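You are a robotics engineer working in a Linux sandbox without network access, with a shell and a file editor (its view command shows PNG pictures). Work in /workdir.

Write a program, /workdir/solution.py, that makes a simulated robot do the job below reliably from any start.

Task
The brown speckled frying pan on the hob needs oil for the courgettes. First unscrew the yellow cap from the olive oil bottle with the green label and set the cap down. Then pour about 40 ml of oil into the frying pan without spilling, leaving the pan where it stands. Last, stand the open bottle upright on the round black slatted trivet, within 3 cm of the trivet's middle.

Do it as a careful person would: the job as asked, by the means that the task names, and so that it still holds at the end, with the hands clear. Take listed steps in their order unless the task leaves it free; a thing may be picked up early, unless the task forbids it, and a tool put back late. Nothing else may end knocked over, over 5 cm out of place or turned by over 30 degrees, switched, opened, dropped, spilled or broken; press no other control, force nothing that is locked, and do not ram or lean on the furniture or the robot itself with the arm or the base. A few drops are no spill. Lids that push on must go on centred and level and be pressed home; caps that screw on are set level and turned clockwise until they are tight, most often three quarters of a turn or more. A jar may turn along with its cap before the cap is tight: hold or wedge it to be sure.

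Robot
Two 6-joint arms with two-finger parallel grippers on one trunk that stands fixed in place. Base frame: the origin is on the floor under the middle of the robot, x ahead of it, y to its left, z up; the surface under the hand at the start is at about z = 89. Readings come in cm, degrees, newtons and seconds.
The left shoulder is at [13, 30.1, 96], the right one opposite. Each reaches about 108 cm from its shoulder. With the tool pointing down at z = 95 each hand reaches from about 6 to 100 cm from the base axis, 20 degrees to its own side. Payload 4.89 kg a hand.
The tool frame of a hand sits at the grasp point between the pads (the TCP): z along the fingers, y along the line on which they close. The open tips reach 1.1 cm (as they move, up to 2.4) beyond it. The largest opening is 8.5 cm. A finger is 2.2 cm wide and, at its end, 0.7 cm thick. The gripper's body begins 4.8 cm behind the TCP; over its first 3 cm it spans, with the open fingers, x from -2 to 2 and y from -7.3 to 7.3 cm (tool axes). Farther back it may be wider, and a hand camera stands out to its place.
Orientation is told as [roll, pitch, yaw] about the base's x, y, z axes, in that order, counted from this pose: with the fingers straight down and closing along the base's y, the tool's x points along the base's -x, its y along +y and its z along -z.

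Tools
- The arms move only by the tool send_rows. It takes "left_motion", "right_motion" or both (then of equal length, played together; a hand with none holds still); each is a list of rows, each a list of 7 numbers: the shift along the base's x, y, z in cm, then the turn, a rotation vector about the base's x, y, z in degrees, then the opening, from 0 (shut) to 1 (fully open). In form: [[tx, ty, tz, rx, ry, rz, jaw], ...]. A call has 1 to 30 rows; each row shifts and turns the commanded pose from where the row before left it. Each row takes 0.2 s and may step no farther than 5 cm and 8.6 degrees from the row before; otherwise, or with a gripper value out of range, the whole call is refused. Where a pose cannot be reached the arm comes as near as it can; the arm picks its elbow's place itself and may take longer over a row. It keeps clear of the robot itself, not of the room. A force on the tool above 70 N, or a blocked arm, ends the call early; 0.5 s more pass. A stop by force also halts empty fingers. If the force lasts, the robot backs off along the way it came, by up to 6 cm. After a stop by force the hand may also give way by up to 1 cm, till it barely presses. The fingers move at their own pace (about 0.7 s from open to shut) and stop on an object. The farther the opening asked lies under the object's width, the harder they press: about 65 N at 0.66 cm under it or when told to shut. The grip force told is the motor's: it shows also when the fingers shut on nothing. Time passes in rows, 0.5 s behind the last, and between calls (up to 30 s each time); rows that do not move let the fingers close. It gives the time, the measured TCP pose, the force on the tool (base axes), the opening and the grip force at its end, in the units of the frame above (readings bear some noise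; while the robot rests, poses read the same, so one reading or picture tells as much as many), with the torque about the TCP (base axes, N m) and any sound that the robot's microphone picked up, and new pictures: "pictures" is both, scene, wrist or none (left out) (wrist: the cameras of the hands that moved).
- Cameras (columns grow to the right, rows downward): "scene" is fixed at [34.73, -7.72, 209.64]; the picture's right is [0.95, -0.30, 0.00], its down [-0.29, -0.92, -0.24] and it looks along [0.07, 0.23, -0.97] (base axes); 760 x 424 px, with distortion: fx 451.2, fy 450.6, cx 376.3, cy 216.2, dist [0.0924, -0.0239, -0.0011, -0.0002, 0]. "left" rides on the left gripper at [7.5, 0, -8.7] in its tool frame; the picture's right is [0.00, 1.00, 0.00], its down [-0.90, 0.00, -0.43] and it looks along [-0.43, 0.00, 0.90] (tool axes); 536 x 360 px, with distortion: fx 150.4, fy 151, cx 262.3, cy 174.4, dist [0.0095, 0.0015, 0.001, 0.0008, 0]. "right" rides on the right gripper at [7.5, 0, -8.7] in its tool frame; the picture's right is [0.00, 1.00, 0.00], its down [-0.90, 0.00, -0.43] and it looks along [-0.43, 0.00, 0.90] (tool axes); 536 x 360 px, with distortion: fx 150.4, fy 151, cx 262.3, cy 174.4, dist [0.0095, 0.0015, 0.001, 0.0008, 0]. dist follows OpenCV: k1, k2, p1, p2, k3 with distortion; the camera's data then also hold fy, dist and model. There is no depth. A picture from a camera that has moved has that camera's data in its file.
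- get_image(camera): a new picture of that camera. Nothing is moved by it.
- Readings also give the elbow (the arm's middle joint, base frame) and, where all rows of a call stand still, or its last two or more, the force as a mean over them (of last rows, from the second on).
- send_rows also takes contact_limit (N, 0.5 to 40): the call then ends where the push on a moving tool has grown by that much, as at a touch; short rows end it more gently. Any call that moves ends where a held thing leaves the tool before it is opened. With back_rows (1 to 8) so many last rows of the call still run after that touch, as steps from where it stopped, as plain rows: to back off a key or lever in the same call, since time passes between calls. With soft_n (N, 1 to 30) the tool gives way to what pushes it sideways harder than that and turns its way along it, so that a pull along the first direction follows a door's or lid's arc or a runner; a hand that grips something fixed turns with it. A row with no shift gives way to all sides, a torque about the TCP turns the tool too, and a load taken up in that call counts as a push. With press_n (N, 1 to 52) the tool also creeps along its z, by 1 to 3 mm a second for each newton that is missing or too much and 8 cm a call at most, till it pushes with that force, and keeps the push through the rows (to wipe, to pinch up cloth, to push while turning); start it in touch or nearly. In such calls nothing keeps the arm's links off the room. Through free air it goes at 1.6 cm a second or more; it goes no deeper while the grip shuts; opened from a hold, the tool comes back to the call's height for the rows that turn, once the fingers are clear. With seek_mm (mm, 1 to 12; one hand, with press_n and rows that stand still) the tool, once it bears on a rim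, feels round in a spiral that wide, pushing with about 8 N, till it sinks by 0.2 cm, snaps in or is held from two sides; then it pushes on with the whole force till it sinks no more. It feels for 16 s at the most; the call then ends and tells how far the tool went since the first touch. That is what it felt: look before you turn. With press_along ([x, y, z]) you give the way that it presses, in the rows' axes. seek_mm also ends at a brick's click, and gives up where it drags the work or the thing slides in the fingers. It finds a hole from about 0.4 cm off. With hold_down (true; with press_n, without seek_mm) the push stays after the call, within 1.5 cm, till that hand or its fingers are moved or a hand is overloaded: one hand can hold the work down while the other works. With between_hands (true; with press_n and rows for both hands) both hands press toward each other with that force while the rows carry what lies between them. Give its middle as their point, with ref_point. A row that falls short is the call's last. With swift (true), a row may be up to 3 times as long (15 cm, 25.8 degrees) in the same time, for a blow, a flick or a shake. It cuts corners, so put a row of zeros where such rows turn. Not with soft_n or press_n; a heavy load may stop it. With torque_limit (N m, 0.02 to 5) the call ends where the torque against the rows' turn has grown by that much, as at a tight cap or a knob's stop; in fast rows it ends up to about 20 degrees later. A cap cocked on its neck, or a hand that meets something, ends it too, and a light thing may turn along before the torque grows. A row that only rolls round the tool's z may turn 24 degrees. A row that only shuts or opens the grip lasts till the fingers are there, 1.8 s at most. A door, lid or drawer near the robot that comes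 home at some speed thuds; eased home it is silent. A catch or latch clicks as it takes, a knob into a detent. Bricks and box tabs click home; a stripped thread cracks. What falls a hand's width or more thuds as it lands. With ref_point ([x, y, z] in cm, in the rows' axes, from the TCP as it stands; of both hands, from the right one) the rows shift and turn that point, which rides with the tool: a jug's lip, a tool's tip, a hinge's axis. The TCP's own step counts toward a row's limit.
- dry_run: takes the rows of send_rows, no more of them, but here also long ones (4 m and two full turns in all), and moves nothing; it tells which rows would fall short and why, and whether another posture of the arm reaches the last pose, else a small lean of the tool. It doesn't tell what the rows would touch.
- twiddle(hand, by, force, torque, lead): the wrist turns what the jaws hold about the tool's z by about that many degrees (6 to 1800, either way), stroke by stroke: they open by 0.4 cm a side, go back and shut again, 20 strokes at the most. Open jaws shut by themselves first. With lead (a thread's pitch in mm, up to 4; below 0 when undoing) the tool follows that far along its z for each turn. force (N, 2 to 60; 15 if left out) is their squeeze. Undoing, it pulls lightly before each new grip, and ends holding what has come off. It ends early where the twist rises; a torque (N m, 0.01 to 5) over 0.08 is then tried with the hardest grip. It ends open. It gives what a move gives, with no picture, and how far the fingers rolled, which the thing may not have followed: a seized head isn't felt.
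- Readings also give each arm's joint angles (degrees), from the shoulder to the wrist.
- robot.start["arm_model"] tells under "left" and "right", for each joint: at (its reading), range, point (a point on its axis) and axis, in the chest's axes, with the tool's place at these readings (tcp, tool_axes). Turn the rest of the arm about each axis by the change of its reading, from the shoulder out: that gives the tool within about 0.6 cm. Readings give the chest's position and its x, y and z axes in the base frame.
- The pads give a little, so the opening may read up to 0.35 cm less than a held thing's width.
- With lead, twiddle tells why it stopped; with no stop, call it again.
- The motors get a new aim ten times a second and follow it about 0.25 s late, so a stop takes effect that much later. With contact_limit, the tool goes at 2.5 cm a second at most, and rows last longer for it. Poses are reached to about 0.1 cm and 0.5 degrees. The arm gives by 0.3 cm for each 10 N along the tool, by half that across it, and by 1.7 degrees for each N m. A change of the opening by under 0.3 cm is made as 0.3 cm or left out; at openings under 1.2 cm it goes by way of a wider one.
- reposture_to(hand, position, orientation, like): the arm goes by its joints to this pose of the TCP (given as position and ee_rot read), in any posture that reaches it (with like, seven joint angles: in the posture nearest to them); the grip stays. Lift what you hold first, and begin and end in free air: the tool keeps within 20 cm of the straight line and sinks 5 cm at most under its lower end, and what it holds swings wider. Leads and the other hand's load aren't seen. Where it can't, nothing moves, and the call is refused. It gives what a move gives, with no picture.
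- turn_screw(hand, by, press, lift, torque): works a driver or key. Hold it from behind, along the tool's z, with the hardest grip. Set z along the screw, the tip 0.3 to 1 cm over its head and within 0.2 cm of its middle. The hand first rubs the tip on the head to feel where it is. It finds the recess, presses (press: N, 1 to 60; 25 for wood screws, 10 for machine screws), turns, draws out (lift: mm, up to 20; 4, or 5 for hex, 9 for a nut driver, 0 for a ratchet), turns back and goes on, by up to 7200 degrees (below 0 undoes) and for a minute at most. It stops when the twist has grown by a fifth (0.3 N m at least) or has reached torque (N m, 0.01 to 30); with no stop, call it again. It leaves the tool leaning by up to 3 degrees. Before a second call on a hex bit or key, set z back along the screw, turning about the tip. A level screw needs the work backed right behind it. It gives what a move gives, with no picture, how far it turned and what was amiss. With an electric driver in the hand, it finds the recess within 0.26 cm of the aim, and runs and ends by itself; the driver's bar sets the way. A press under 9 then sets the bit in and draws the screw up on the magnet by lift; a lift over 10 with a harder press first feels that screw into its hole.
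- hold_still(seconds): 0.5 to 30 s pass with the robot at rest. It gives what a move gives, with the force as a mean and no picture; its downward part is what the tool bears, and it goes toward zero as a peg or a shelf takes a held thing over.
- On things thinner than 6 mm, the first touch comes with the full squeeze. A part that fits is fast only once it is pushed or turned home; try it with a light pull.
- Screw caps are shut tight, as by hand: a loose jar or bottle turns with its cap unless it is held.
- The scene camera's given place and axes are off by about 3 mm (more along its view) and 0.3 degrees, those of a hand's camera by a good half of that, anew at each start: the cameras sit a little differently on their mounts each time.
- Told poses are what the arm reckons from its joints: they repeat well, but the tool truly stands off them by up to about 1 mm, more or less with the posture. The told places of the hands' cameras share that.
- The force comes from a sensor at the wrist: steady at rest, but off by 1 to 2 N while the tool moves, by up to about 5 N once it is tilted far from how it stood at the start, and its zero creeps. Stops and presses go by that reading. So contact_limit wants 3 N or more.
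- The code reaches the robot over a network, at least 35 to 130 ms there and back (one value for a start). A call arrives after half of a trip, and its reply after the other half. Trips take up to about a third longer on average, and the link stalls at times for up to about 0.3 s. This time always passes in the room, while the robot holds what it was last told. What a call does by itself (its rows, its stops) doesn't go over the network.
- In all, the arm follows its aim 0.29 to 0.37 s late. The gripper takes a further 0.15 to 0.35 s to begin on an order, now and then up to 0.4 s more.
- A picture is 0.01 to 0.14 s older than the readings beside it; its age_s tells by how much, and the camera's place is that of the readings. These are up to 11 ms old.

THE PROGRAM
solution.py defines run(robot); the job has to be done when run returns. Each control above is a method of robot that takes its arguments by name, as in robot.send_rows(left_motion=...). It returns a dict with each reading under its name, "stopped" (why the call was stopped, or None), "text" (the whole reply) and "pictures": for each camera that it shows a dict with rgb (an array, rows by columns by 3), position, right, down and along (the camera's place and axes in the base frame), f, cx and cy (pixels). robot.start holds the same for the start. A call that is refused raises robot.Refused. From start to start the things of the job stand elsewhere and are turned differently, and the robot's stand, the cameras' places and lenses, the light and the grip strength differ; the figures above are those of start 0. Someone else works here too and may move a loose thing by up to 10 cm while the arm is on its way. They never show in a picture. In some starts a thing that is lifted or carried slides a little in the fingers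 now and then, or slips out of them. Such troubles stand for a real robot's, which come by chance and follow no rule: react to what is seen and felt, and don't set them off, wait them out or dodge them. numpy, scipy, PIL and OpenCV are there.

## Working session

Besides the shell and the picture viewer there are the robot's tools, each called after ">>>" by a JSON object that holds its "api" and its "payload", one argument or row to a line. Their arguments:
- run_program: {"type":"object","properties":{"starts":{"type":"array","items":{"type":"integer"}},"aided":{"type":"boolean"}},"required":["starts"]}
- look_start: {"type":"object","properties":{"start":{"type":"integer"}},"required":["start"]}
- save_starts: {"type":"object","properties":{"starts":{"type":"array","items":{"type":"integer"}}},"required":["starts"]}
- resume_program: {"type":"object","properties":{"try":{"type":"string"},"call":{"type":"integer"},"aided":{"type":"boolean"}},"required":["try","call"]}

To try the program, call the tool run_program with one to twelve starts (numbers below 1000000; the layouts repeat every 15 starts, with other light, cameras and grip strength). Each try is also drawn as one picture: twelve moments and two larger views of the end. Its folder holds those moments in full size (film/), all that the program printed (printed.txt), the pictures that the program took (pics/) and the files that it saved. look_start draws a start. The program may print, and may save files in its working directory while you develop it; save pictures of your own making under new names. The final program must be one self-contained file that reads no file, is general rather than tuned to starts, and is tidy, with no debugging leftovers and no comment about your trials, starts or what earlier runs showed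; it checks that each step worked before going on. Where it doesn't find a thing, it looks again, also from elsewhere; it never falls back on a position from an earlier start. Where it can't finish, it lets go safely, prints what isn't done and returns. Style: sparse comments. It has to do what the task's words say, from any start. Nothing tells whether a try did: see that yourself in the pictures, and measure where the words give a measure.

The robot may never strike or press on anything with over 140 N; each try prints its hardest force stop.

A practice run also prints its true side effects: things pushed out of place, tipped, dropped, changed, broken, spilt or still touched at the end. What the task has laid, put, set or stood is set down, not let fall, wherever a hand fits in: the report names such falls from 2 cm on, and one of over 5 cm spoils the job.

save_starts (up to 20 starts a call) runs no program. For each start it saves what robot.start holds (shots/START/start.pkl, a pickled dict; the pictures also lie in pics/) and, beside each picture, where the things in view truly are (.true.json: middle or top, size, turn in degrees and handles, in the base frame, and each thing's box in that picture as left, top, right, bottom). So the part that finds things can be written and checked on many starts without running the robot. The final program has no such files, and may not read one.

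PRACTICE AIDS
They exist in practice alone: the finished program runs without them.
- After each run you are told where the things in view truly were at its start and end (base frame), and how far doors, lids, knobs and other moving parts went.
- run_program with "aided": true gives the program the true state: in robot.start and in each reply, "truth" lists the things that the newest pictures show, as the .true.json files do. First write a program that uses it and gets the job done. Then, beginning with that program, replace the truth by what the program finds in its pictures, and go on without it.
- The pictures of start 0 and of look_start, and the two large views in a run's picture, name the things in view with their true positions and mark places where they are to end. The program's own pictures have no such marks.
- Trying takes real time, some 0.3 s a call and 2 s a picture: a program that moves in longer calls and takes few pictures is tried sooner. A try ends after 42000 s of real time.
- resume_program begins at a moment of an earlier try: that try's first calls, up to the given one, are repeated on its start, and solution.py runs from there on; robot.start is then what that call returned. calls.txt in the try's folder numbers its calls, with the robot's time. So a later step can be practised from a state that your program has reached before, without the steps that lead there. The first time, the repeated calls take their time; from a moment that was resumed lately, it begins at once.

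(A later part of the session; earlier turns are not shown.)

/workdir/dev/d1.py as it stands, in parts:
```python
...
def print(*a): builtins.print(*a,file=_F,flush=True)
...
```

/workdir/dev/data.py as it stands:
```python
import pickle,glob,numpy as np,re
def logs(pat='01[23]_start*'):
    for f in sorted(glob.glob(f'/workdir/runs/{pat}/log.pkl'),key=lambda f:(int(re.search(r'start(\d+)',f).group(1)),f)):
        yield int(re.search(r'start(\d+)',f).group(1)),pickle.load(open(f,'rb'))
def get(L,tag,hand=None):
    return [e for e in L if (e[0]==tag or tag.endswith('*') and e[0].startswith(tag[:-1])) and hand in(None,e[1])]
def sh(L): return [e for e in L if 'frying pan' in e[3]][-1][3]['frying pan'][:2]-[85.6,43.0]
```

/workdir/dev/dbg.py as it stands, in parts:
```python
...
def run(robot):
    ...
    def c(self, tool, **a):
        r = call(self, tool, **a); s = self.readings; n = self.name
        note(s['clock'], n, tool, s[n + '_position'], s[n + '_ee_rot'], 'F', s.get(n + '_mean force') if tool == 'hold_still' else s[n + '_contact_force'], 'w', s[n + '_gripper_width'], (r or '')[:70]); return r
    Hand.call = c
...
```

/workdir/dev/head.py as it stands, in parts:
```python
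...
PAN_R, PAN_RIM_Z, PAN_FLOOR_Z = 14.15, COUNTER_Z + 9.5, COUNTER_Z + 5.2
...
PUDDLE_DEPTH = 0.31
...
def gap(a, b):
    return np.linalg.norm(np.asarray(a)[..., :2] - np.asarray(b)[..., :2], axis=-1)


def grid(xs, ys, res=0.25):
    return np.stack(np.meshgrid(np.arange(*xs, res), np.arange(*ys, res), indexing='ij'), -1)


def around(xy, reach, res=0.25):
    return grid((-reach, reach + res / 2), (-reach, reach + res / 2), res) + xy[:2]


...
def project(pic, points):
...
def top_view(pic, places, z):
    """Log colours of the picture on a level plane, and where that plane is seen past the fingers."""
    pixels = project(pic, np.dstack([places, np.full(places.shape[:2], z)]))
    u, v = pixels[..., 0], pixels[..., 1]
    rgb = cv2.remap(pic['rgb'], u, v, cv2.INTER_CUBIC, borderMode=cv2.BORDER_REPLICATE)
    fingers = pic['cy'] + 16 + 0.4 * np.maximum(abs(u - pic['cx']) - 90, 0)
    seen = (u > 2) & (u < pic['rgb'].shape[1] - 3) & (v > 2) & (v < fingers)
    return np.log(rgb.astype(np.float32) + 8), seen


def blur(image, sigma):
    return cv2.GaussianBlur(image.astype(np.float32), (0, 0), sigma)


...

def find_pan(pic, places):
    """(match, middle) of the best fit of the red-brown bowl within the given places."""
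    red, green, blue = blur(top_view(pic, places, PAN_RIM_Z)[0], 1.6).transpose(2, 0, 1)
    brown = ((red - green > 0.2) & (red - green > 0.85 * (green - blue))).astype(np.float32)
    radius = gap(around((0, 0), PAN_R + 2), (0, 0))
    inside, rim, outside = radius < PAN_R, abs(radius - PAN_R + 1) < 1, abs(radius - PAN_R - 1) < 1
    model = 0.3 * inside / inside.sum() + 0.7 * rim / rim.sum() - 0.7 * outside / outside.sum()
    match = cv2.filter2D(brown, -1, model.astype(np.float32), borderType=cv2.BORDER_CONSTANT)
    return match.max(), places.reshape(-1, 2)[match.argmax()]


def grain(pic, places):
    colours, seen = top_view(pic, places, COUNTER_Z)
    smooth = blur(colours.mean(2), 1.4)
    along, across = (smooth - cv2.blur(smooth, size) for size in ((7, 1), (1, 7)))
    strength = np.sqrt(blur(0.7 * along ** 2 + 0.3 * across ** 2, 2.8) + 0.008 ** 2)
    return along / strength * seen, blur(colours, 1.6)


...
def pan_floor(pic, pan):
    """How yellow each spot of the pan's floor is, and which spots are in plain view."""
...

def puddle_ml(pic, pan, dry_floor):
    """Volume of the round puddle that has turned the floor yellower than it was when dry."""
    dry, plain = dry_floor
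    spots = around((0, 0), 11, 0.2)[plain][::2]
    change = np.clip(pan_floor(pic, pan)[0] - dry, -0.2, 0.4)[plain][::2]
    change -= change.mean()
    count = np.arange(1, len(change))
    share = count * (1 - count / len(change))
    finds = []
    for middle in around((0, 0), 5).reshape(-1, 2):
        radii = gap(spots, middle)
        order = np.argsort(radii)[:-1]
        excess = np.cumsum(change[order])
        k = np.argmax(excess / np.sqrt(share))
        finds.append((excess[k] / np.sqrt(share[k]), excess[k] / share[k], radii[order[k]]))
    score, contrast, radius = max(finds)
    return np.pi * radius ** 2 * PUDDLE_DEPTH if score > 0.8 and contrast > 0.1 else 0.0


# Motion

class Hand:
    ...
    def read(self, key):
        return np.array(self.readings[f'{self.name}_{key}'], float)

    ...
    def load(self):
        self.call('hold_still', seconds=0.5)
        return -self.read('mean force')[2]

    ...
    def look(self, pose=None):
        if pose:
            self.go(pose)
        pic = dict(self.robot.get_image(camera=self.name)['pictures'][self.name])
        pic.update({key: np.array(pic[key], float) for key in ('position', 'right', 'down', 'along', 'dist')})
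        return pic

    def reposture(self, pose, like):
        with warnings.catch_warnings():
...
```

>>> {"api": "run_program", "payload": {
  "starts": [3,5]
}}

```text
start 3: the program ran to its end; ended at 171 s after 85 calls; force stops 0; side effects: none; picture: runs/014_start3/film.png
truly, at the start (base frame, cm): olive oil bottle middle [37.4, 38.2, 102.9], turned 85.0 degrees; frying pan middle [90.6, 43.0, 97.2], turned 159.0 degrees; trivet top [42.1, -5.7, 90.8], turned -130.0 degrees; lid middle [37.4, 38.2, 116.1], turned 85.0 degrees; courgette slice middle [64.6, -37.2, 92.7], turned -118.0 degrees; straight courgette middle [43.6, -39.9, 91.5], turned -90.0 degrees; courgette slice middle [66.7, -36.4, 92.6], turned -128.0 degrees; yellow gas valve middle [52.0, 55.9, 116.8], turned to 0.0 degrees (shut 0.0, open 90.0); courgette slice middle [64.1, -40.2, 92.2], turned -133.0 degrees; courgette slice middle [67.5, -36.4, 92.5], turned -128.0 degrees; courgette slice middle [63.2, -42.9, 91.3], turned -73.0 degrees; courgette slice middle [70.2, -36.0, 91.6], turned 162.0 degrees; courgette slice middle [64.8, -44.5, 91.9], turned -83.0 degrees; courgette slice middle [71.0, -43.0, 93.2], turned -111.0 degrees; courgette slice middle [72.0, -40.6, 92.7], turned -110.0 degrees; courgette slice middle [71.6, -41.6, 92.9], turned -110.0 degrees
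truly, at the end (base frame, cm): olive oil bottle middle [42.2, -5.2, 104.7], turned -39.0 degrees; frying pan middle [90.6, 43.0, 97.2], turned 159.0 degrees; trivet middle [42.1, -5.7, 89.9], turned -130.0 degrees; lid middle [41.9, -20.6, 90.0], turned 170.0 degrees; oven temperature dial middle [26.7, -0.6, 79.6], turned to 0.0 degrees (shut 0.0, open 260.0); front right knob middle [60.4, 0.4, 91.7], turned to 0.0 degrees (shut 0.0, open 170.0); back right knob middle [60.4, 8.4, 91.7], turned to 0.0 degrees (shut 0.0, open 170.0); straight courgette middle [43.6, -39.9, 91.5], turned -90.0 degrees; middle knob middle [60.4, 16.4, 91.7], turned to 0.0 degrees (shut 0.0, open 170.0); courgette slice middle [64.6, -37.2, 92.7], turned -118.0 degrees; courgette slice middle [64.1, -40.2, 92.2], turned -133.0 degrees; courgette slice middle [66.7, -36.4, 92.6], turned -128.0 degrees; courgette slice middle [67.5, -36.4, 92.5], turned -128.0 degrees; courgette slice middle [63.2, -42.9, 91.3], turned -73.0 degrees; back left knob middle [60.4, 24.4, 91.7], turned to 0.0 degrees (shut 0.0, open 170.0); courgette slice middle [64.8, -44.5, 91.9], turned -83.0 degrees
truly, parts that move: yellow gas valve turns from 0 (shut) to 90 (open) degrees: 0 at the start, 0 to 0 on the way, 0 at the end; hood light switch slides from 0 (shut) to 20 (open) mm: 20 at the start, 20 to 20 on the way, 20 at the end; front left knob turns from 0 (shut) to 170 (open) degrees: 0 at the start, 0 to 0 on the way, 0 at the end; back left knob turns from 0 (shut) to 170 (open) degrees: 0 at the start, 0 to 0 on the way, 0 at the end; hood fan switch slides from 0 (shut) to 20 (open) mm: 0 at the start, 0 to 0 on the way, 0 at the end; middle knob turns from 0 (shut) to 170 (open) degrees: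 0 at the start, 0 to 0 on the way, 0 at the end; back right knob turns from 0 (shut) to 170 (open) degrees: 0 at the start, 0 to 0 on the way, 0 at the end; front right knob turns from 0 (shut) to 170 (open) degrees: 0 at the start, 0 to 0 on the way, 0 at the end
Poured about 204 ml.
The bottle stands about 0.7 cm from the middle of the trivet.

start 5: the program ran to its end; ended at 209 s after 98 calls; force stops 0; side effects: none; picture: runs/014_start5/film.png
truly, at the start (base frame, cm): olive oil bottle middle [35.8, 18.0, 102.9], turned -147.0 degrees; frying pan middle [90.6, 43.0, 97.2], turned 159.0 degrees; trivet top [38.3, -4.6, 90.8], turned -70.0 degrees; lid middle [35.8, 18.0, 116.1], turned -147.0 degrees; yellow gas valve middle [52.0, 55.9, 116.8], turned to 0.0 degrees (shut 0.0, open 90.0); straight courgette middle [43.6, -39.9, 91.5], turned -90.0 degrees
truly, at the end (base frame, cm): olive oil bottle middle [38.4, -5.6, 104.7], turned 109.0 degrees; frying pan middle [90.6, 43.0, 97.2], turned 159.0 degrees; trivet top [38.3, -4.6, 90.8], turned -70.0 degrees; trivet middle [38.3, -4.6, 89.9], turned -70.0 degrees; oven temperature dial middle [26.7, -0.6, 79.6], turned to 0.0 degrees (shut 0.0, open 260.0); lid middle [42.1, -19.5, 90.0], turned -62.0 degrees; front right knob middle [60.4, 0.4, 91.7], turned to 0.0 degrees (shut 0.0, open 170.0); straight courgette middle [43.6, -39.9, 91.5], turned -90.0 degrees; back right knob middle [60.4, 8.4, 91.7], turned to 0.0 degrees (shut 0.0, open 170.0); middle knob middle [60.4, 16.4, 91.7], turned to 0.0 degrees (shut 0.0, open 170.0); courgette slice middle [64.6, -37.2, 92.7], turned -118.0 degrees; courgette slice middle [64.1, -40.2, 92.2], turned -133.0 degrees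; courgette slice middle [66.7, -36.4, 92.6], turned -128.0 degrees; courgette slice middle [63.2, -42.9, 91.3], turned -73.0 degrees; courgette slice middle [67.5, -36.4, 92.5], turned -128.0 degrees; back left knob middle [60.4, 24.4, 91.7], turned to 0.0 degrees (shut 0.0, open 170.0)
truly, parts that move: yellow gas valve turns from 0 (shut) to 90 (open) degrees: 0 at the start, 0 to 0 on the way, 0 at the end; hood light switch slides from 0 (shut) to 20 (open) mm: 20 at the start, 20 to 20 on the way, 20 at the end; front left knob turns from 0 (shut) to 170 (open) degrees: 0 at the start, 0 to 0 on the way, 0 at the end; back left knob turns from 0 (shut) to 170 (open) degrees: 0 at the start, 0 to 0 on the way, 0 at the end; hood fan switch slides from 0 (shut) to 20 (open) mm: 0 at the start, 0 to 0 on the way, 0 at the end; middle knob turns from 0 (shut) to 170 (open) degrees: 0 at the start, 0 to 0 on the way, 0 at the end; back right knob turns from 0 (shut) to 170 (open) degrees: 0 at the start, 0 to 0 on the way, 0 at the end; front right knob turns from 0 (shut) to 170 (open) degrees: 0 at the start, 0 to 0 on the way, 0 at the end
Poured about 42 ml.
The bottle stands about 0.4 cm from the middle of the trivet.
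```

```bash
cd /workdir; cut -c1-190 runs/014_start3/notes.txt | sed -n '45,140p'; cd dev; python3 - <<'E'
import pickle
L=pickle.load(open('/workdir/runs/014_start3/log.pkl','rb')); print([(i,e[0],e[1][0]) for i,e in enumerate(L)])
E
```

```text
100.6 right send_rows [47.62, 9.56, 121.71] [-0.5, -0.1, -169.7] F [-0.3, -0.3, -0.9] w 3.24 
105.6 right send_rows [42.07, -19.98, 98.01] [0.0, -0.1, 90.1] F [-0.2, -0.1, 0.4] w 3.2 
111.2 right send_rows [42.09, -19.97, 91.35] [0.1, -0.1, 90.1] F [0.3, 0.3, 0.8] w 3.2 stopped in row 25 (right hand): the force on the tool changed by as mu
112.1 right send_rows [42.08, -19.97, 91.35] [0.1, -0.1, 90.1] F [0.2, 0.2, 0.3] w 3.2 
113.3 right send_rows [42.08, -19.97, 91.35] [0.1, -0.1, 90.1] F [0.1, 0.0, 0.3] w 5.17 
114.6 right send_rows [41.98, -20.0, 102.97] [0.0, -0.1, 90.1] F [-0.2, -0.1, -0.4] w 5.17 
   cap_near [ 42.02 -20.38]
119.1 right send_rows [37.93, -36.03, 127.92] [0.0, 0.2, -0.3] F [0.0, 0.2, -0.6] w 8.51 
120.3 left send_rows [47.66, 9.51, 102.0] [-82.8, 89.9, 93.0] F [3.9, -2.2, -9.4] w 7.52 
121.4 left hold_still [47.65, 9.5, 101.99] [-86.4, 89.9, 89.3] F [3.67, -1.91, -9.36] w 7.52 
123.6 left send_rows [47.71, 9.51, 108.0] [-89.8, 89.9, 86.0] F [3.9, -2.1, -9.5] w 7.52 
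124.7 left hold_still [47.7, 9.51, 107.98] [-87.7, 89.9, 88.1] F [3.91, -2.02, -9.13] w 7.52 
125.7 left hold_still [47.69, 9.51, 107.98] [-87.7, 89.9, 88.1] F [3.94, -2.02, -9.12] w 7.52 
130.4 left send_rows [82.21, 24.67, 121.02] [-85.5, 89.9, 82.5] F [2.3, -2.2, -8.9] w 7.43 
132.6 left send_rows [83.57, 30.15, 116.03] [79.7, 40.0, -108.6] F [2.7, -1.9, -8.4] w 7.4 
   find_pan (0.6549502, array([98.75, 42.  ]))
133.6 left send_rows [81.97, 32.51, 115.85] [79.9, 39.2, -108.5] F [2.8, -2.0, -8.6] w 7.4 
   find_pan (0.5217375, array([100.,  41.]))
   find_pan (0.5217375, array([100.,  41.]))
134.6 left send_rows [83.25, 31.4, 116.01] [79.3, 39.6, -108.8] F [2.3, -1.7, -8.5] w 7.4 
   find_pan (0.5440948, array([99.25, 41.75]))
TIP 84
141.1 left send_rows [83.25, 31.3, 116.06] [79.8, 39.3, -108.4] F [2.7, -2.3, -8.8] w 7.33 
141.9 left send_rows [83.27, 31.47, 116.01] [79.2, 39.7, -108.8] F [2.5, -2.2, -8.7] w 7.33 
   find_pan (0.54245704, array([99.75, 41.25]))
   puddle_ml 0.0
TIP 86
148.2 left send_rows [83.24, 31.42, 115.96] [79.6, 39.5, -108.8] F [3.2, -1.8, -8.6] w 7.24 
149.0 left send_rows [83.3, 31.39, 116.05] [79.6, 39.4, -108.8] F [2.9, -2.0, -8.9] w 7.24 
   find_pan (0.5547564, array([99.25, 42.  ]))
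   puddle_ml 203.51457121440407
154.8 left send_rows [51.95, 14.05, 117.99] [153.4, 89.6, -25.9] F [4.5, -1.6, -8.8] w 7.24 
156.2 right send_rows [46.04, -30.45, 124.03] [15.0, 0.0, 0.2] F [0.3, -0.7, -0.4] w 8.51 
   find_trivet (0.43495697, array([42.  , -5.25]))
159.4 left send_rows [41.98, -5.28, 108.73] [-68.7, 89.8, 87.8] F [2.3, -2.4, -10.2] w 7.24 
   trivet_stayed True
   find_held_bottle (1, array([-13.  ,  -0.  ,  -0.37]))
161.3 left send_rows [42.57, -5.48, 106.77] [-18.0, 88.6, 138.6] F [2.8, -2.1, -9.3] w 7.24 
162.3 left hold_still [42.61, -5.51, 106.82] [-18.4, 88.6, 138.2] F [2.63, -2.66, -9.44] w 7.24 
165.2 left send_rows [42.68, -5.49, 104.15] [-14.8, 88.6, 141.8] F [2.4, -2.6, -7.2] w 7.24 stopped in row 12 (left hand): the force on the tool changed by as muc
166.5 left send_rows [42.68, -5.49, 104.16] [-14.6, 88.6, 142.0] F [2.5, -2.5, -2.2] w 8.51 
168.5 left send_rows [33.44, -1.55, 104.17] [-148.5, 89.9, 8.0] F [2.7, -2.7, -1.8] w 8.51 
169.5 right send_rows [45.95, -30.24, 124.02] [15.1, -0.2, 0.2] F [0.8, -1.0, 0.1] w 8.51 
   find_standing_bottle (0.42599252952638633, array([41.6 , -4.65]))
170.9 right send_rows [46.01, -30.49, 123.94] [14.7, 0.1, -0.3] F [0.4, -0.2, 0.1] w 8.51 
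   trivet_stayed True
[(0, '3.1', 'l'), (1, '5.0', 'l'), (2, '7.2', 'l'), (3, '8.7', 'l'), (4, '12.7', 'l'), (5, '17.7', 'l'), (6, '18.6', 'r'), (7, '43.4', 'r'), (8, '60.9', 'r'), (9, '70.7', 'r'), (10, '75.5', 'r'), (11, '114.6', 'r'), (12, '132.6', 'l'), (13, '133.6', 'l'), (14, '134.6', 'l'), (15, '141.9', 'l'), (16, '149.0', 'l'), (17, '156.2', 'r'), (18, '159.4', 'r'), (19, '159.4', 'l'), (20, '168.5', 'l'), (21, '169.5', 'r'), (22, '170.9', 'r')]
```

```bash
cd /workdir/dev; cat > show2.py <<'E'
import sys,pickle,numpy as np,cv2
cols,scale=int(sys.argv[1]),float(sys.argv[2]); ims=[]
for a in sys.argv[3:]:
    run,tags=a.split(':'); L=pickle.load(open(f'/workdir/runs/{run}/log.pkl','rb'))
    for t in tags.split(','):
        e=L[int(t)]; im=cv2.resize(e[2]['rgb'][...,::-1],None,fx=scale,fy=scale,interpolation=cv2.INTER_AREA).copy()
        cv2.putText(im,f'{run} {t} {e[0]} {e[1][0]}',(3,12),0,.42,(0,255,255),1); ims.append(im)
while len(ims)%cols: ims.append(ims[0]*0)
cv2.imwrite('/tmp/a.png',np.vstack([np.hstack(ims[i:i+cols]) for i in range(0,len(ims),cols)]))
E
python3 show2.py 3 0.9 014_start3:12,13,14,15,16,18; cut -c1-170 ../runs/014_start5/notes.txt | grep -E "TIP|puddle|find_pan|held|standing" | tr '\n' ';'; echo; cut -c1-170 ../runs/014_start3/notes.txt | head -46
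```

```text
   find_pan (0.7324697, array([99.  , 39.25]));97.0 right twiddle [46.22, 8.95, 117.76] [0.0, 0.2, -170.1] F [0.2, -0.3, 0.1] w 3.19 it has come off its thread and is still held;   find_pan (0.6247436, array([98.75, 40.75]));   find_pan (0.6247436, array([98.75, 40.75]));   find_pan (0.55537134, array([99.25, 40.  ]));TIP 83.82000000000001;   find_pan (0.55184394, array([99.25, 40.  ]));   puddle_ml 0.0;TIP 85.82000000000001;   find_pan (0.55873, array([99.25, 40.  ]));   puddle_ml 0.0;TIP 87.82000000000001;   find_pan (0.5453166, array([99.25, 40.  ]));   puddle_ml 0.0;TIP 89.82000000000001;   find_pan (0.5495053, array([99.25, 40.  ]));   puddle_ml 0.0;TIP 91.82000000000001;   find_pan (0.5362801, array([99.25, 40.  ]));   puddle_ml 16.37358821142864;TIP 92.23379947863721;   find_pan (0.5281675, array([99.25, 40.  ]));   puddle_ml 31.030688736751035;TIP 92.13988146695486;   find_pan (0.5201739, array([99.25, 40.  ]));   puddle_ml 41.84821326067255;   find_held_bottle (2, array([-12.59,  -0.  ,  -0.16]));   find_standing_bottle (0.48426318739351104, array([38. , -5.1]));
1.7 right send_rows [38.01, -35.96, 128.01] [0.2, -0.2, 0.0] F [0.6, 0.1, -0.6] w 8.51 
3.1 left send_rows [42.85, 31.9, 132.99] [0.2, 0.0, -0.1] F [-0.4, -0.2, -0.4] w 8.51 
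5.0 left send_rows [62.07, 30.06, 128.97] [-0.2, -34.6, 0.1] F [0.1, -0.6, 0.2] w 8.51 
   find_pan (0.6609445, array([100.25,  39.75]))
7.2 left send_rows [42.98, 15.05, 133.04] [0.4, -0.7, -0.2] F [0.3, 0.9, -0.3] w 8.51 
8.7 left send_rows [43.03, -0.01, 133.0] [-0.1, 0.1, 0.4] F [0.2, 0.6, 0.3] w 8.51 
   find_trivet (0.4233055, array([41.75, -6.5 ]))
   find_trivet (0.4716566, array([41.5, -6.5]))
   find_trivet (0.52278066, array([41.75, -6.25]))
   cap_in_two (0.8613589044387, array([37.22, 37.85]))
12.7 left send_rows [37.19, 37.8, 127.1] [-0.5, 0.3, 89.5] F [0.1, -0.2, 0.0] w 8.51 
   cap_near [37.77 37.9 ]
17.7 left send_rows [37.85, 37.91, 116.33] [-0.1, 0.0, 90.0] F [0.1, 0.4, 0.6] w 8.51 
   cap_near [37.75 37.94]
18.6 right send_rows [38.0, -35.98, 128.02] [0.1, 0.0, 0.0] F [0.0, -0.2, -0.3] w 8.51 
   find_trivet (0.4771428, array([42. , -5.5]))
19.8 left hold_still [37.85, 37.91, 116.34] [-0.1, 0.0, 90.0] F [0.06, 0.05, 0.37] w 8.51 
21.5 left send_rows [37.81, 37.9, 116.37] [0.0, 0.0, 90.1] F [-1.0, -0.3, 0.2] w 3.2 
22.7 left send_rows [37.83, 37.92, 118.13] [0.1, 0.0, 90.0] F [0.2, -0.2, -7.9] w 3.2 
23.8 left hold_still [37.83, 37.92, 118.14] [0.1, 0.0, 90.0] F [0.11, -0.01, -7.6] w 3.2 
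29.6 left send_rows [46.88, 9.03, 118.14] [0.3, -0.1, 0.4] F [-0.2, 0.2, -7.6] w 3.2 
30.7 left hold_still [46.9, 9.05, 118.12] [0.3, 0.0, 0.5] F [0.04, 0.3, -7.57] w 3.2 
33.1 left send_rows [46.98, 9.05, 116.39] [0.3, 0.0, 0.5] F [-0.2, 0.0, -4.8] w 3.2 stopped in row 9 (left hand): the force on the tool changed by as much
34.6 left send_rows [47.0, 9.05, 116.43] [0.2, 0.0, 0.5] F [-0.3, 0.0, 0.1] w 8.48 
35.8 left send_rows [46.87, 9.03, 127.37] [0.2, -0.1, 0.5] F [0.3, -0.3, -0.4] w 8.48 
37.1 left send_rows [38.08, 9.99, 130.02] [-0.1, 0.0, 0.0] F [0.5, -0.2, -0.2] w 8.48 
41.8 left reposture_to [44.96, 5.03, 129.99] [-118.6, 89.7, 41.4] F [3.1, -2.7, -1.7] w 8.48 
43.4 right send_rows [44.03, -32.0, 130.07] [29.7, 0.0, 0.1] F [1.4, -1.2, -0.1] w 8.51 
   cap_near [47.53  9.65]
44.7 left send_rows [45.52, -5.35, 124.05] [90.0, 89.7, -111.9] F [2.5, -1.7, -2.5] w 8.48 
55.0 left send_rows [45.55, -5.41, 99.93] [76.5, 89.7, -125.4] F [2.9, -2.6, -1.8] w 8.48 
57.4 left send_rows [37.45, 10.37, 100.05] [-58.8, 89.8, 116.8] F [3.9, -2.5, -1.7] w 8.48 
60.9 right send_rows [47.45, 9.65, 127.03] [0.1, -0.1, 89.8] F [-0.2, -0.8, 0.0] w 8.51 
   cap_near [47.64  9.45]
62.0 left send_rows [37.64, 10.26, 99.95] [-61.0, 89.8, 114.7] F [3.8, -1.7, -1.5] w 8.48 
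66.7 left send_rows [47.71, 9.41, 99.95] [172.3, 89.6, -11.9] F [3.8, -1.9, -1.5] w 8.48 
67.8 left hold_still [47.7, 9.42, 99.94] [173.0, 89.7, -11.2] F [3.63, -1.85, -1.76] w 8.48 
69.8 left send_rows [47.67, 9.42, 99.98] [-155.8, 89.8, 19.9] F [3.8, -3.0, -1.7] w 7.52 
70.7 right send_rows [47.76, 9.51, 127.1] [0.4, 0.2, 90.2] F [-0.4, -0.1, -0.3] w 8.51 
   cap_near [47.79  9.79]
75.5 right send_rows [47.66, 9.76, 116.86] [-0.3, 0.1, 90.2] F [-0.1, 0.1, 0.3] w 8.51 
   cap_near [47.78  9.96]
97.5 right twiddle [47.6, 9.56, 117.69] [-0.5, -0.1, -169.7] F [-0.3, -0.3, -0.4] w 3.24 it has come off its thread and is still held
99.7 right send_rows [47.61, 9.55, 121.71] [-0.5, -0.1, -169.7] F [-0.2, -0.2, -0.6] w 3.24 
100.6 right send_rows [47.62, 9.56, 121.71] [-0.5, -0.1, -169.7] F [-0.3, -0.3, -0.9] w 3.24 
105.6 right send_rows [42.07, -19.98, 98.01] [0.0, -0.1, 90.1] F [-0.2, -0.1, 0.4] w 3.2 
```

View /tmp/a.png

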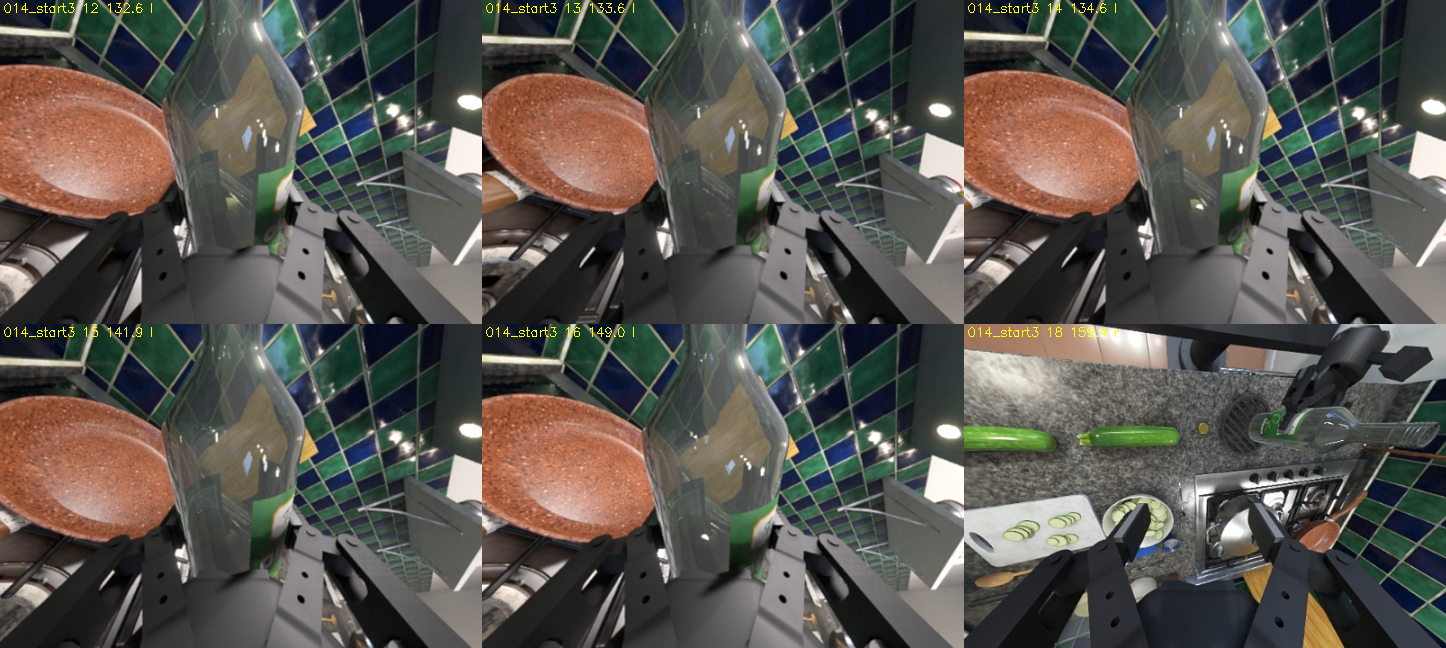

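```bash
cd /workdir/dev; python3 - <<'E'
s=open('head.py').read()
def rep(a,b):
    global s
    assert s.count(a)==1,a
    s=s.replace(a,b)
rep('''and where that plane is seen past the fingers."""''','''and where it is seen past the hand and its load."""''')
rep("""(v > 2) & (v < fingers)
""","""(v > 2) & (v < fingers)
    if pic['holding']:
        seen &= abs(u - pic['cx']) > 90
""")
rep("""        return pic

    def reposture""","""        return dict(pic, holding=self.jaw == 0)

    def reposture""")
i=s.index('def find_pan'); j=s.index('def grain')
s=s[:i]+'''def find_pan(pic, places):
    """(match, middle) of the best fit of the red-brown bowl within the given places."""
    def brown_share(ring):
        ring = (ring / ring.sum()).astype(np.float32)
        found, known = (cv2.filter2D(image.astype(np.float32), -1, ring, borderType=cv2.BORDER_CONSTANT)
                        for image in (brown & seen, seen))
        return found / np.maximum(known, 0.4)

    colours, seen = top_view(pic, places, PAN_RIM_Z)
    red, green, blue = blur(colours, 1.6).transpose(2, 0, 1)
    brown = (red - green > 0.2) & (red - green > 0.85 * (green - blue))
    radius = gap(around((0, 0), PAN_R + 2), (0, 0))
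    inside, rim, outside = map(brown_share, (radius < PAN_R, abs(radius - PAN_R + 1) < 1, abs(radius - PAN_R - 1) < 1))
    match = 0.3 * inside + 0.7 * (rim - outside)
    return match.max(), places.reshape(-1, 2)[match.argmax()]


'''+s[j:]
i=s.index('def puddle_ml'); j=s.index('# Motion')
s=s[:i]+'''def puddle_ml(pic, pan, dry_floor):
    """Volume of the round puddle that has turned the floor yellower than it was when dry."""
    dry, plain = dry_floor
    spots = around((0, 0), 11, 0.2)[plain][::2]
    change = np.clip(pan_floor(pic, pan)[0] - dry, -0.1, 0.4)[plain][::2]
    count = np.arange(1, int(0.85 * len(change)))
    share = count * (1 - count / len(change))
    finds = []
    for middle in around((0, 0), 5).reshape(-1, 2):
        radii = gap(spots, middle)
        order = np.argsort(radii)[:len(count)]
        total = np.cumsum(change[order])
        score = (total - count * change.mean()) / np.sqrt(share)
        k = np.argmax(score)
        finds.append((score[k], total[k] / count[k], radii[order[k]]))
    score, yellowing, radius = max(finds)
    puddle_ml.dbg = (score, yellowing)
    return np.pi * radius ** 2 * PUDDLE_DEPTH if score > 0.8 and yellowing > 0.1 else 0.0


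'''+s[j:]
open('head.py','w').write(s)
E
cat > t10.py <<'E'
from data import logs,get,sh; from head import *
import pickle
def P(p,h):
    p=dict(p); p['dist']=np.array(p['dist'],float); p['holding']=h; return p
E={};
for s,L in logs():
    pan=sh(L)+[94.5,39.6]
    for tag,h in(('pan',False),('pan2',True),('pan3',True)):
        if get(L,tag): m,xy=find_pan(P(get(L,tag)[0][2],h),grid((50,130),(-25,70)) if tag=='pan' else around(pan,30)); E.setdefault(tag,[]).append([m,*(xy-pan)])
    if get(L,'pan3'):
        v=puddle_ml(P(get(L,'pan3')[0][2],True),pan,pan_floor(P(get(L,'pan2')[0][2],True),pan)); print(s,round(v,1),np.round(puddle_ml.dbg,2),end='; ')
for k,v in E.items(): v=np.array(v); print('\n',k,'match',v[:,0].min().round(2),'bias',v[:,1:].mean(0).round(2),'max',abs(v[:,1:]).max(0).round(2),end='')
print()
for run,idx in(('014_start3',range(12,17)),('014_start5',range(12,21))):
    L=pickle.load(open(f'/workdir/runs/{run}/log.pkl','rb')); pan=np.array([99.5,39.6]); idx=list(idx); d=idx[2] if run[-1]=='3' else idx[1]
    dry=pan_floor(P(L[d][2],True),pan)
    for i in idx:
        p=P(L[i][2],True); m,xy=find_pan(p,around(pan,30)); v=puddle_ml(p,pan,dry) if i>d else -1; print(run,i,round(float(m),2),(xy-pan).round(2),round(v,1),np.round(puddle_ml.dbg,2))
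E
python3 t10.py
```

```text
1 36.6 [7.13 0.26]; 2 41.4 [9.21 0.35]; 4 37.8 [6.15 0.23]; 5 40.0 [7.56 0.28]; 6 39.5 [6.44 0.24]; 7 37.4 [6.65 0.25]; 8 41.3 [7.96 0.3 ]; 9 42.5 [7.67 0.28]; 10 37.0 [6.59 0.24]; 11 34.5 [5.21 0.2 ]; 12 46.0 [5.93 0.23]; 13 36.6 [7.62 0.28]; 14 53.0 [7.91 0.3 ]; 
 pan match 0.62 bias [0.68 0.11] max [1.75 0.6 ]
 pan2 match 0.89 bias [-0.1   0.44] max [0.75 0.75]
 pan3 match 0.85 bias [-0.12  0.46] max [0.75 0.75]
014_start3 12 0.85 [0.75 1.  ] -1 [7.91 0.3 ]
014_start3 13 0.89 [0.75 1.25] -1 [7.91 0.3 ]
014_start3 14 0.92 [0.75 1.  ] -1 [7.91 0.3 ]
014_start3 15 0.92 [0.75 1.25] 0.0 [0.06 0.  ]
014_start3 16 0.92 [0.75 1.  ] 0.0 [ 0.05 -0.  ]
014_start5 12 0.91 [0.   0.25] -1 [ 0.05 -0.  ]
014_start5 13 0.94 [-0.25  0.25] -1 [ 0.05 -0.  ]
014_start5 14 0.94 [-0.25  0.25] 0.0 [0.06 0.  ]
014_start5 15 0.94 [-0.25  0.25] 0.0 [0.08 0.  ]
014_start5 16 0.94 [-0.25  0.25] 0.0 [0.05 0.01]
014_start5 17 0.94 [-0.25  0.25] 0.0 [0.39 0.08]
014_start5 18 0.92 [-0.25  0.25] 16.7 [6.13 0.27]
014_start5 19 0.89 [-0.25  0.25] 31.6 [7.63 0.29]
014_start5 20 0.9 [-0.25  0.25] 41.8 [5.88 0.23]
```

```bash
cd /workdir/dev; cat > t11.py <<'E'
from data import logs,get,sh; from head import *
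import pickle
def P(p,h=False):
    p=dict(p); p['dist']=np.array(p['dist'],float); p['holding']=h; return p
rows=[]
def row(pics,pan):
    G=around(pan,13,.12)[::-1,::-1]; return np.hstack([(np.exp(top_view(P(p),G,94.2)[0])-8).clip(0,255).astype(np.uint8) for p in pics])
for s,L in logs():
    if s in(11,4,14): rows.append(row([get(L,'empty')[0][2]]+[e[2] for e in get(L,'pulse*')[-4:]],sh(L)+[94.5,39.6]))
L=pickle.load(open('/workdir/runs/014_start5/log.pkl','rb')); rows.append(row([L[i][2] for i in(13,17,18,19,20)],np.array([99.5,39.6])))
cv2.imwrite('/tmp/a.png',np.vstack(rows)[...,::-1])
E
python3 t11.py
```

```text
(no output)
```

View /tmp/a.png

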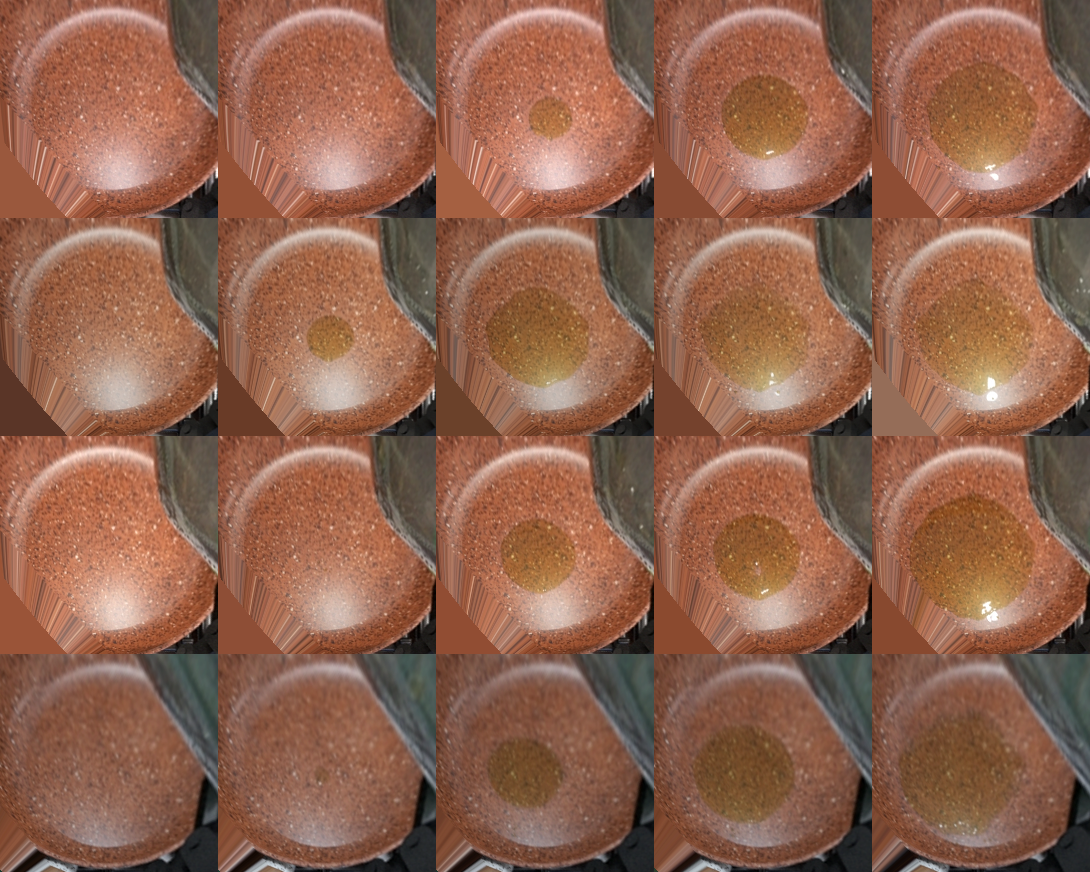

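```bash
cd /workdir/dev; cat > t12.py <<'E'
from data import logs,get,sh; from head import *
import pickle,glob
import matplotlib; matplotlib.use('Agg'); import matplotlib.pyplot as plt
def P(p,h=True):
    p=dict(p); p['dist']=np.array(p['dist'],float); p['holding']=h; return p
def prof(p,e,pan):
    dry,plain=pan_floor(P(e),pan); ch=pan_floor(P(p),pan)[0]-dry; G=around((0,0),11,.2); best=(0,None)
    for m in around((0,0),4).reshape(-1,2):
        r=gap(G,m)[plain]; k=(r/.3).astype(int); n=np.bincount(k); s=np.bincount(k,ch[plain]); sc=(s**2/np.maximum(n,1)).sum()
        if sc>best[0]: best=(sc,s/np.maximum(n,1),m)
    return best[1][:32],best[2]
fig,ax=plt.subplots(4,4,figsize=(16,12)); ax=iter(ax.ravel())
def plot(name,seq,pan):
    a=next(ax); a.set_title(name); a.grid()
    for lab,p,e in seq:
        y,m=prof(p,e,pan); x=(np.arange(len(y))+.5)*.3
        if y[3:8].mean()>.08: a.plot(x,y,label=f'{lab} I={(y*2*np.pi*x*.3).sum():.0f} {m}')
    a.legend(fontsize=7); a.set_ylim(-.05,.45)
for s,L in logs():
    if get(L,'pan3'): plot(str(s),[(f'{e[0][6:]} t{e[4]}',e[2],get(L,'empty')[0][2]) for e in get(L,'pulse*')[-4:]]+[(f"pan3 t{get(L,'pan3')[0][4]}",get(L,'pan3')[0][2],get(L,'pan2')[0][2])],sh(L)+[94.5,39.6])
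L=pickle.load(open('/workdir/runs/014_start5/log.pkl','rb')); plot('new5',[(L[i][0],L[i][2],L[13][2]) for i in(18,19,20)],np.array([99.5,39.6]))
plt.tight_layout(); plt.savefig('/tmp/a.png',dpi=90)
E
python3 t12.py
```

```text
Traceback (most recent call last):
  File "/workdir/dev/t12.py", line 3, in <module>
    import matplotlib; matplotlib.use('Agg'); import matplotlib.pyplot as plt
    ^^^^^^^^^^^^^^^^^
ModuleNotFoundError: No module named 'matplotlib'
```

View /tmp/a.png

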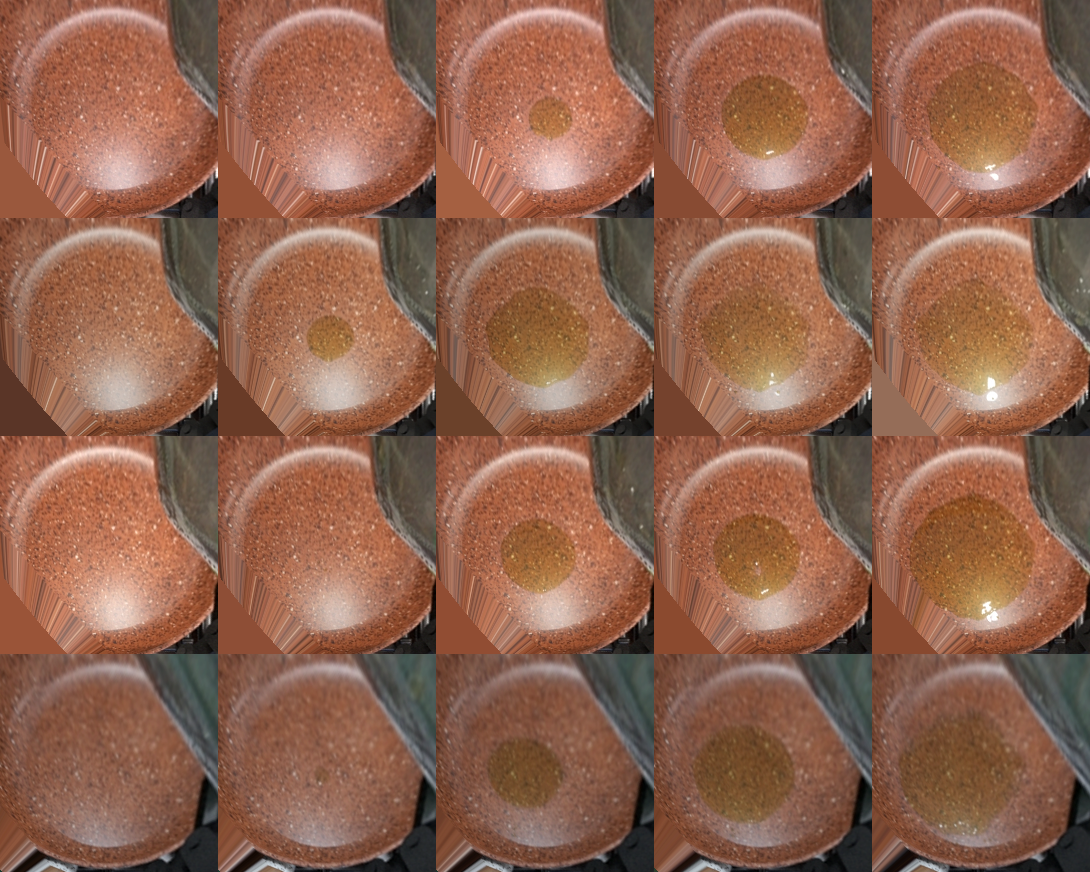

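```bash
cd /workdir/dev; python3 - <<'E'
s=open('t12.py').read()
s=s.replace("import matplotlib; matplotlib.use('Agg'); import matplotlib.pyplot as plt\n","")
i=s.index('fig,ax'); j=s.index('for s,L in logs()')
s=s[:i]+'''ims=[]
def plot(name,seq,pan):
    im=np.full((260,360,3),255,np.uint8); k=0
    for r in range(10): cv2.line(im,(r*36,0),(r*36,260),(225,)*3)
    for v in np.arange(0,.5,.1): cv2.line(im,(0,int(240-v*480)),(360,int(240-v*480)),(225,)*3)
    for lab,p,e in seq:
        y,m=prof(p,e,pan); x=(np.arange(len(y))+.5)*.3
        if y[3:8].mean()>.08:
            c=[(200,0,0),(0,150,0),(0,0,220),(0,150,200),(150,0,150)][k]; k+=1
            cv2.polylines(im,[np.c_[x*36,240-y*480].astype(np.int32)[1:]],False,c,1,cv2.LINE_AA); cv2.putText(im,f'{lab} I={(y*2*np.pi*x*.3).sum():.0f} {m}',(120,k*11),0,.36,c)
    cv2.putText(im,name,(2,14),0,.5,0); cv2.rectangle(im,(0,0),(359,259),0); ims.append(im)
'''+s[j:]
s=s.replace("plt.tight_layout(); plt.savefig('/tmp/a.png',dpi=90)","ims+=[ims[0]*0]*2; cv2.imwrite('/tmp/a.png',np.vstack([np.hstack(ims[i:i+4]) for i in range(0,16,4)]))")
open('t12.py','w').write(s)
E
python3 t12.py
```

```text
(no output)
```

View /tmp/a.png

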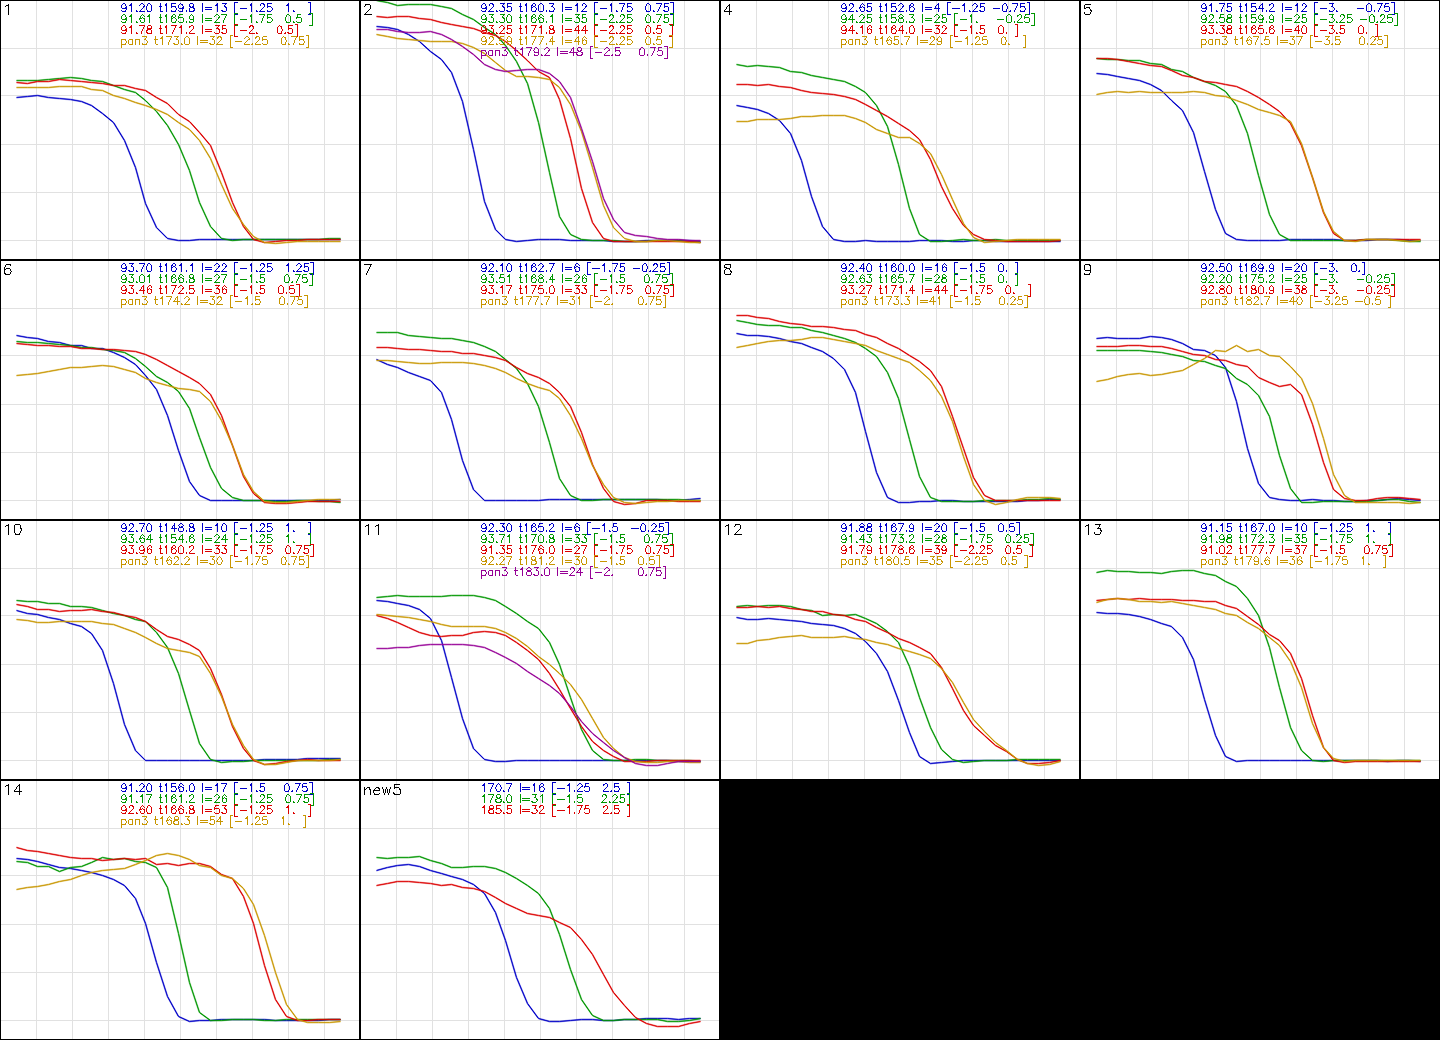

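```bash
cd /workdir/dev; python3 - <<'E'
from data import *; from head import *
ims=[]
for s,L in logs():
    if s in (4,6,8,11,14):
        for e in (get(L,'pre')[0],get(L,'end','left')[0]):
            p=dict(e[2]); p['dist']=np.array(p['dist'],float); c=e[3]['olive oil bottle']; u=c[:2]-p['position'][:2]; u/=np.linalg.norm(u)
            Z,S=np.meshgrid(np.arange(14,-4,-.04),np.arange(-5,5,.04),indexing='ij')
            pts=np.dstack([c[0]-3.6*u[0]+S*u[1],c[1]-3.6*u[1]-S*u[0],c[2]-13.9+Z]); px=project(p,pts)
            im=cv2.remap(p['rgb'],px[...,0],px[...,1],cv2.INTER_CUBIC); im=(255*(im/255.)**.7).astype(np.uint8)
            for z in range(0,14,2): cv2.line(im,(0,int((14-z)*25)),(10,int((14-z)*25)),(255,255,0)); cv2.putText(im,str(z),(12,int((14-z)*25)+4),0,.4,(255,255,0))
            ims.append(im)
cv2.imwrite('/tmp/a.png',np.vstack([np.hstack(ims[0::2]),np.hstack(ims[1::2])])[...,::-1])
E
```

```text
(no output)
```

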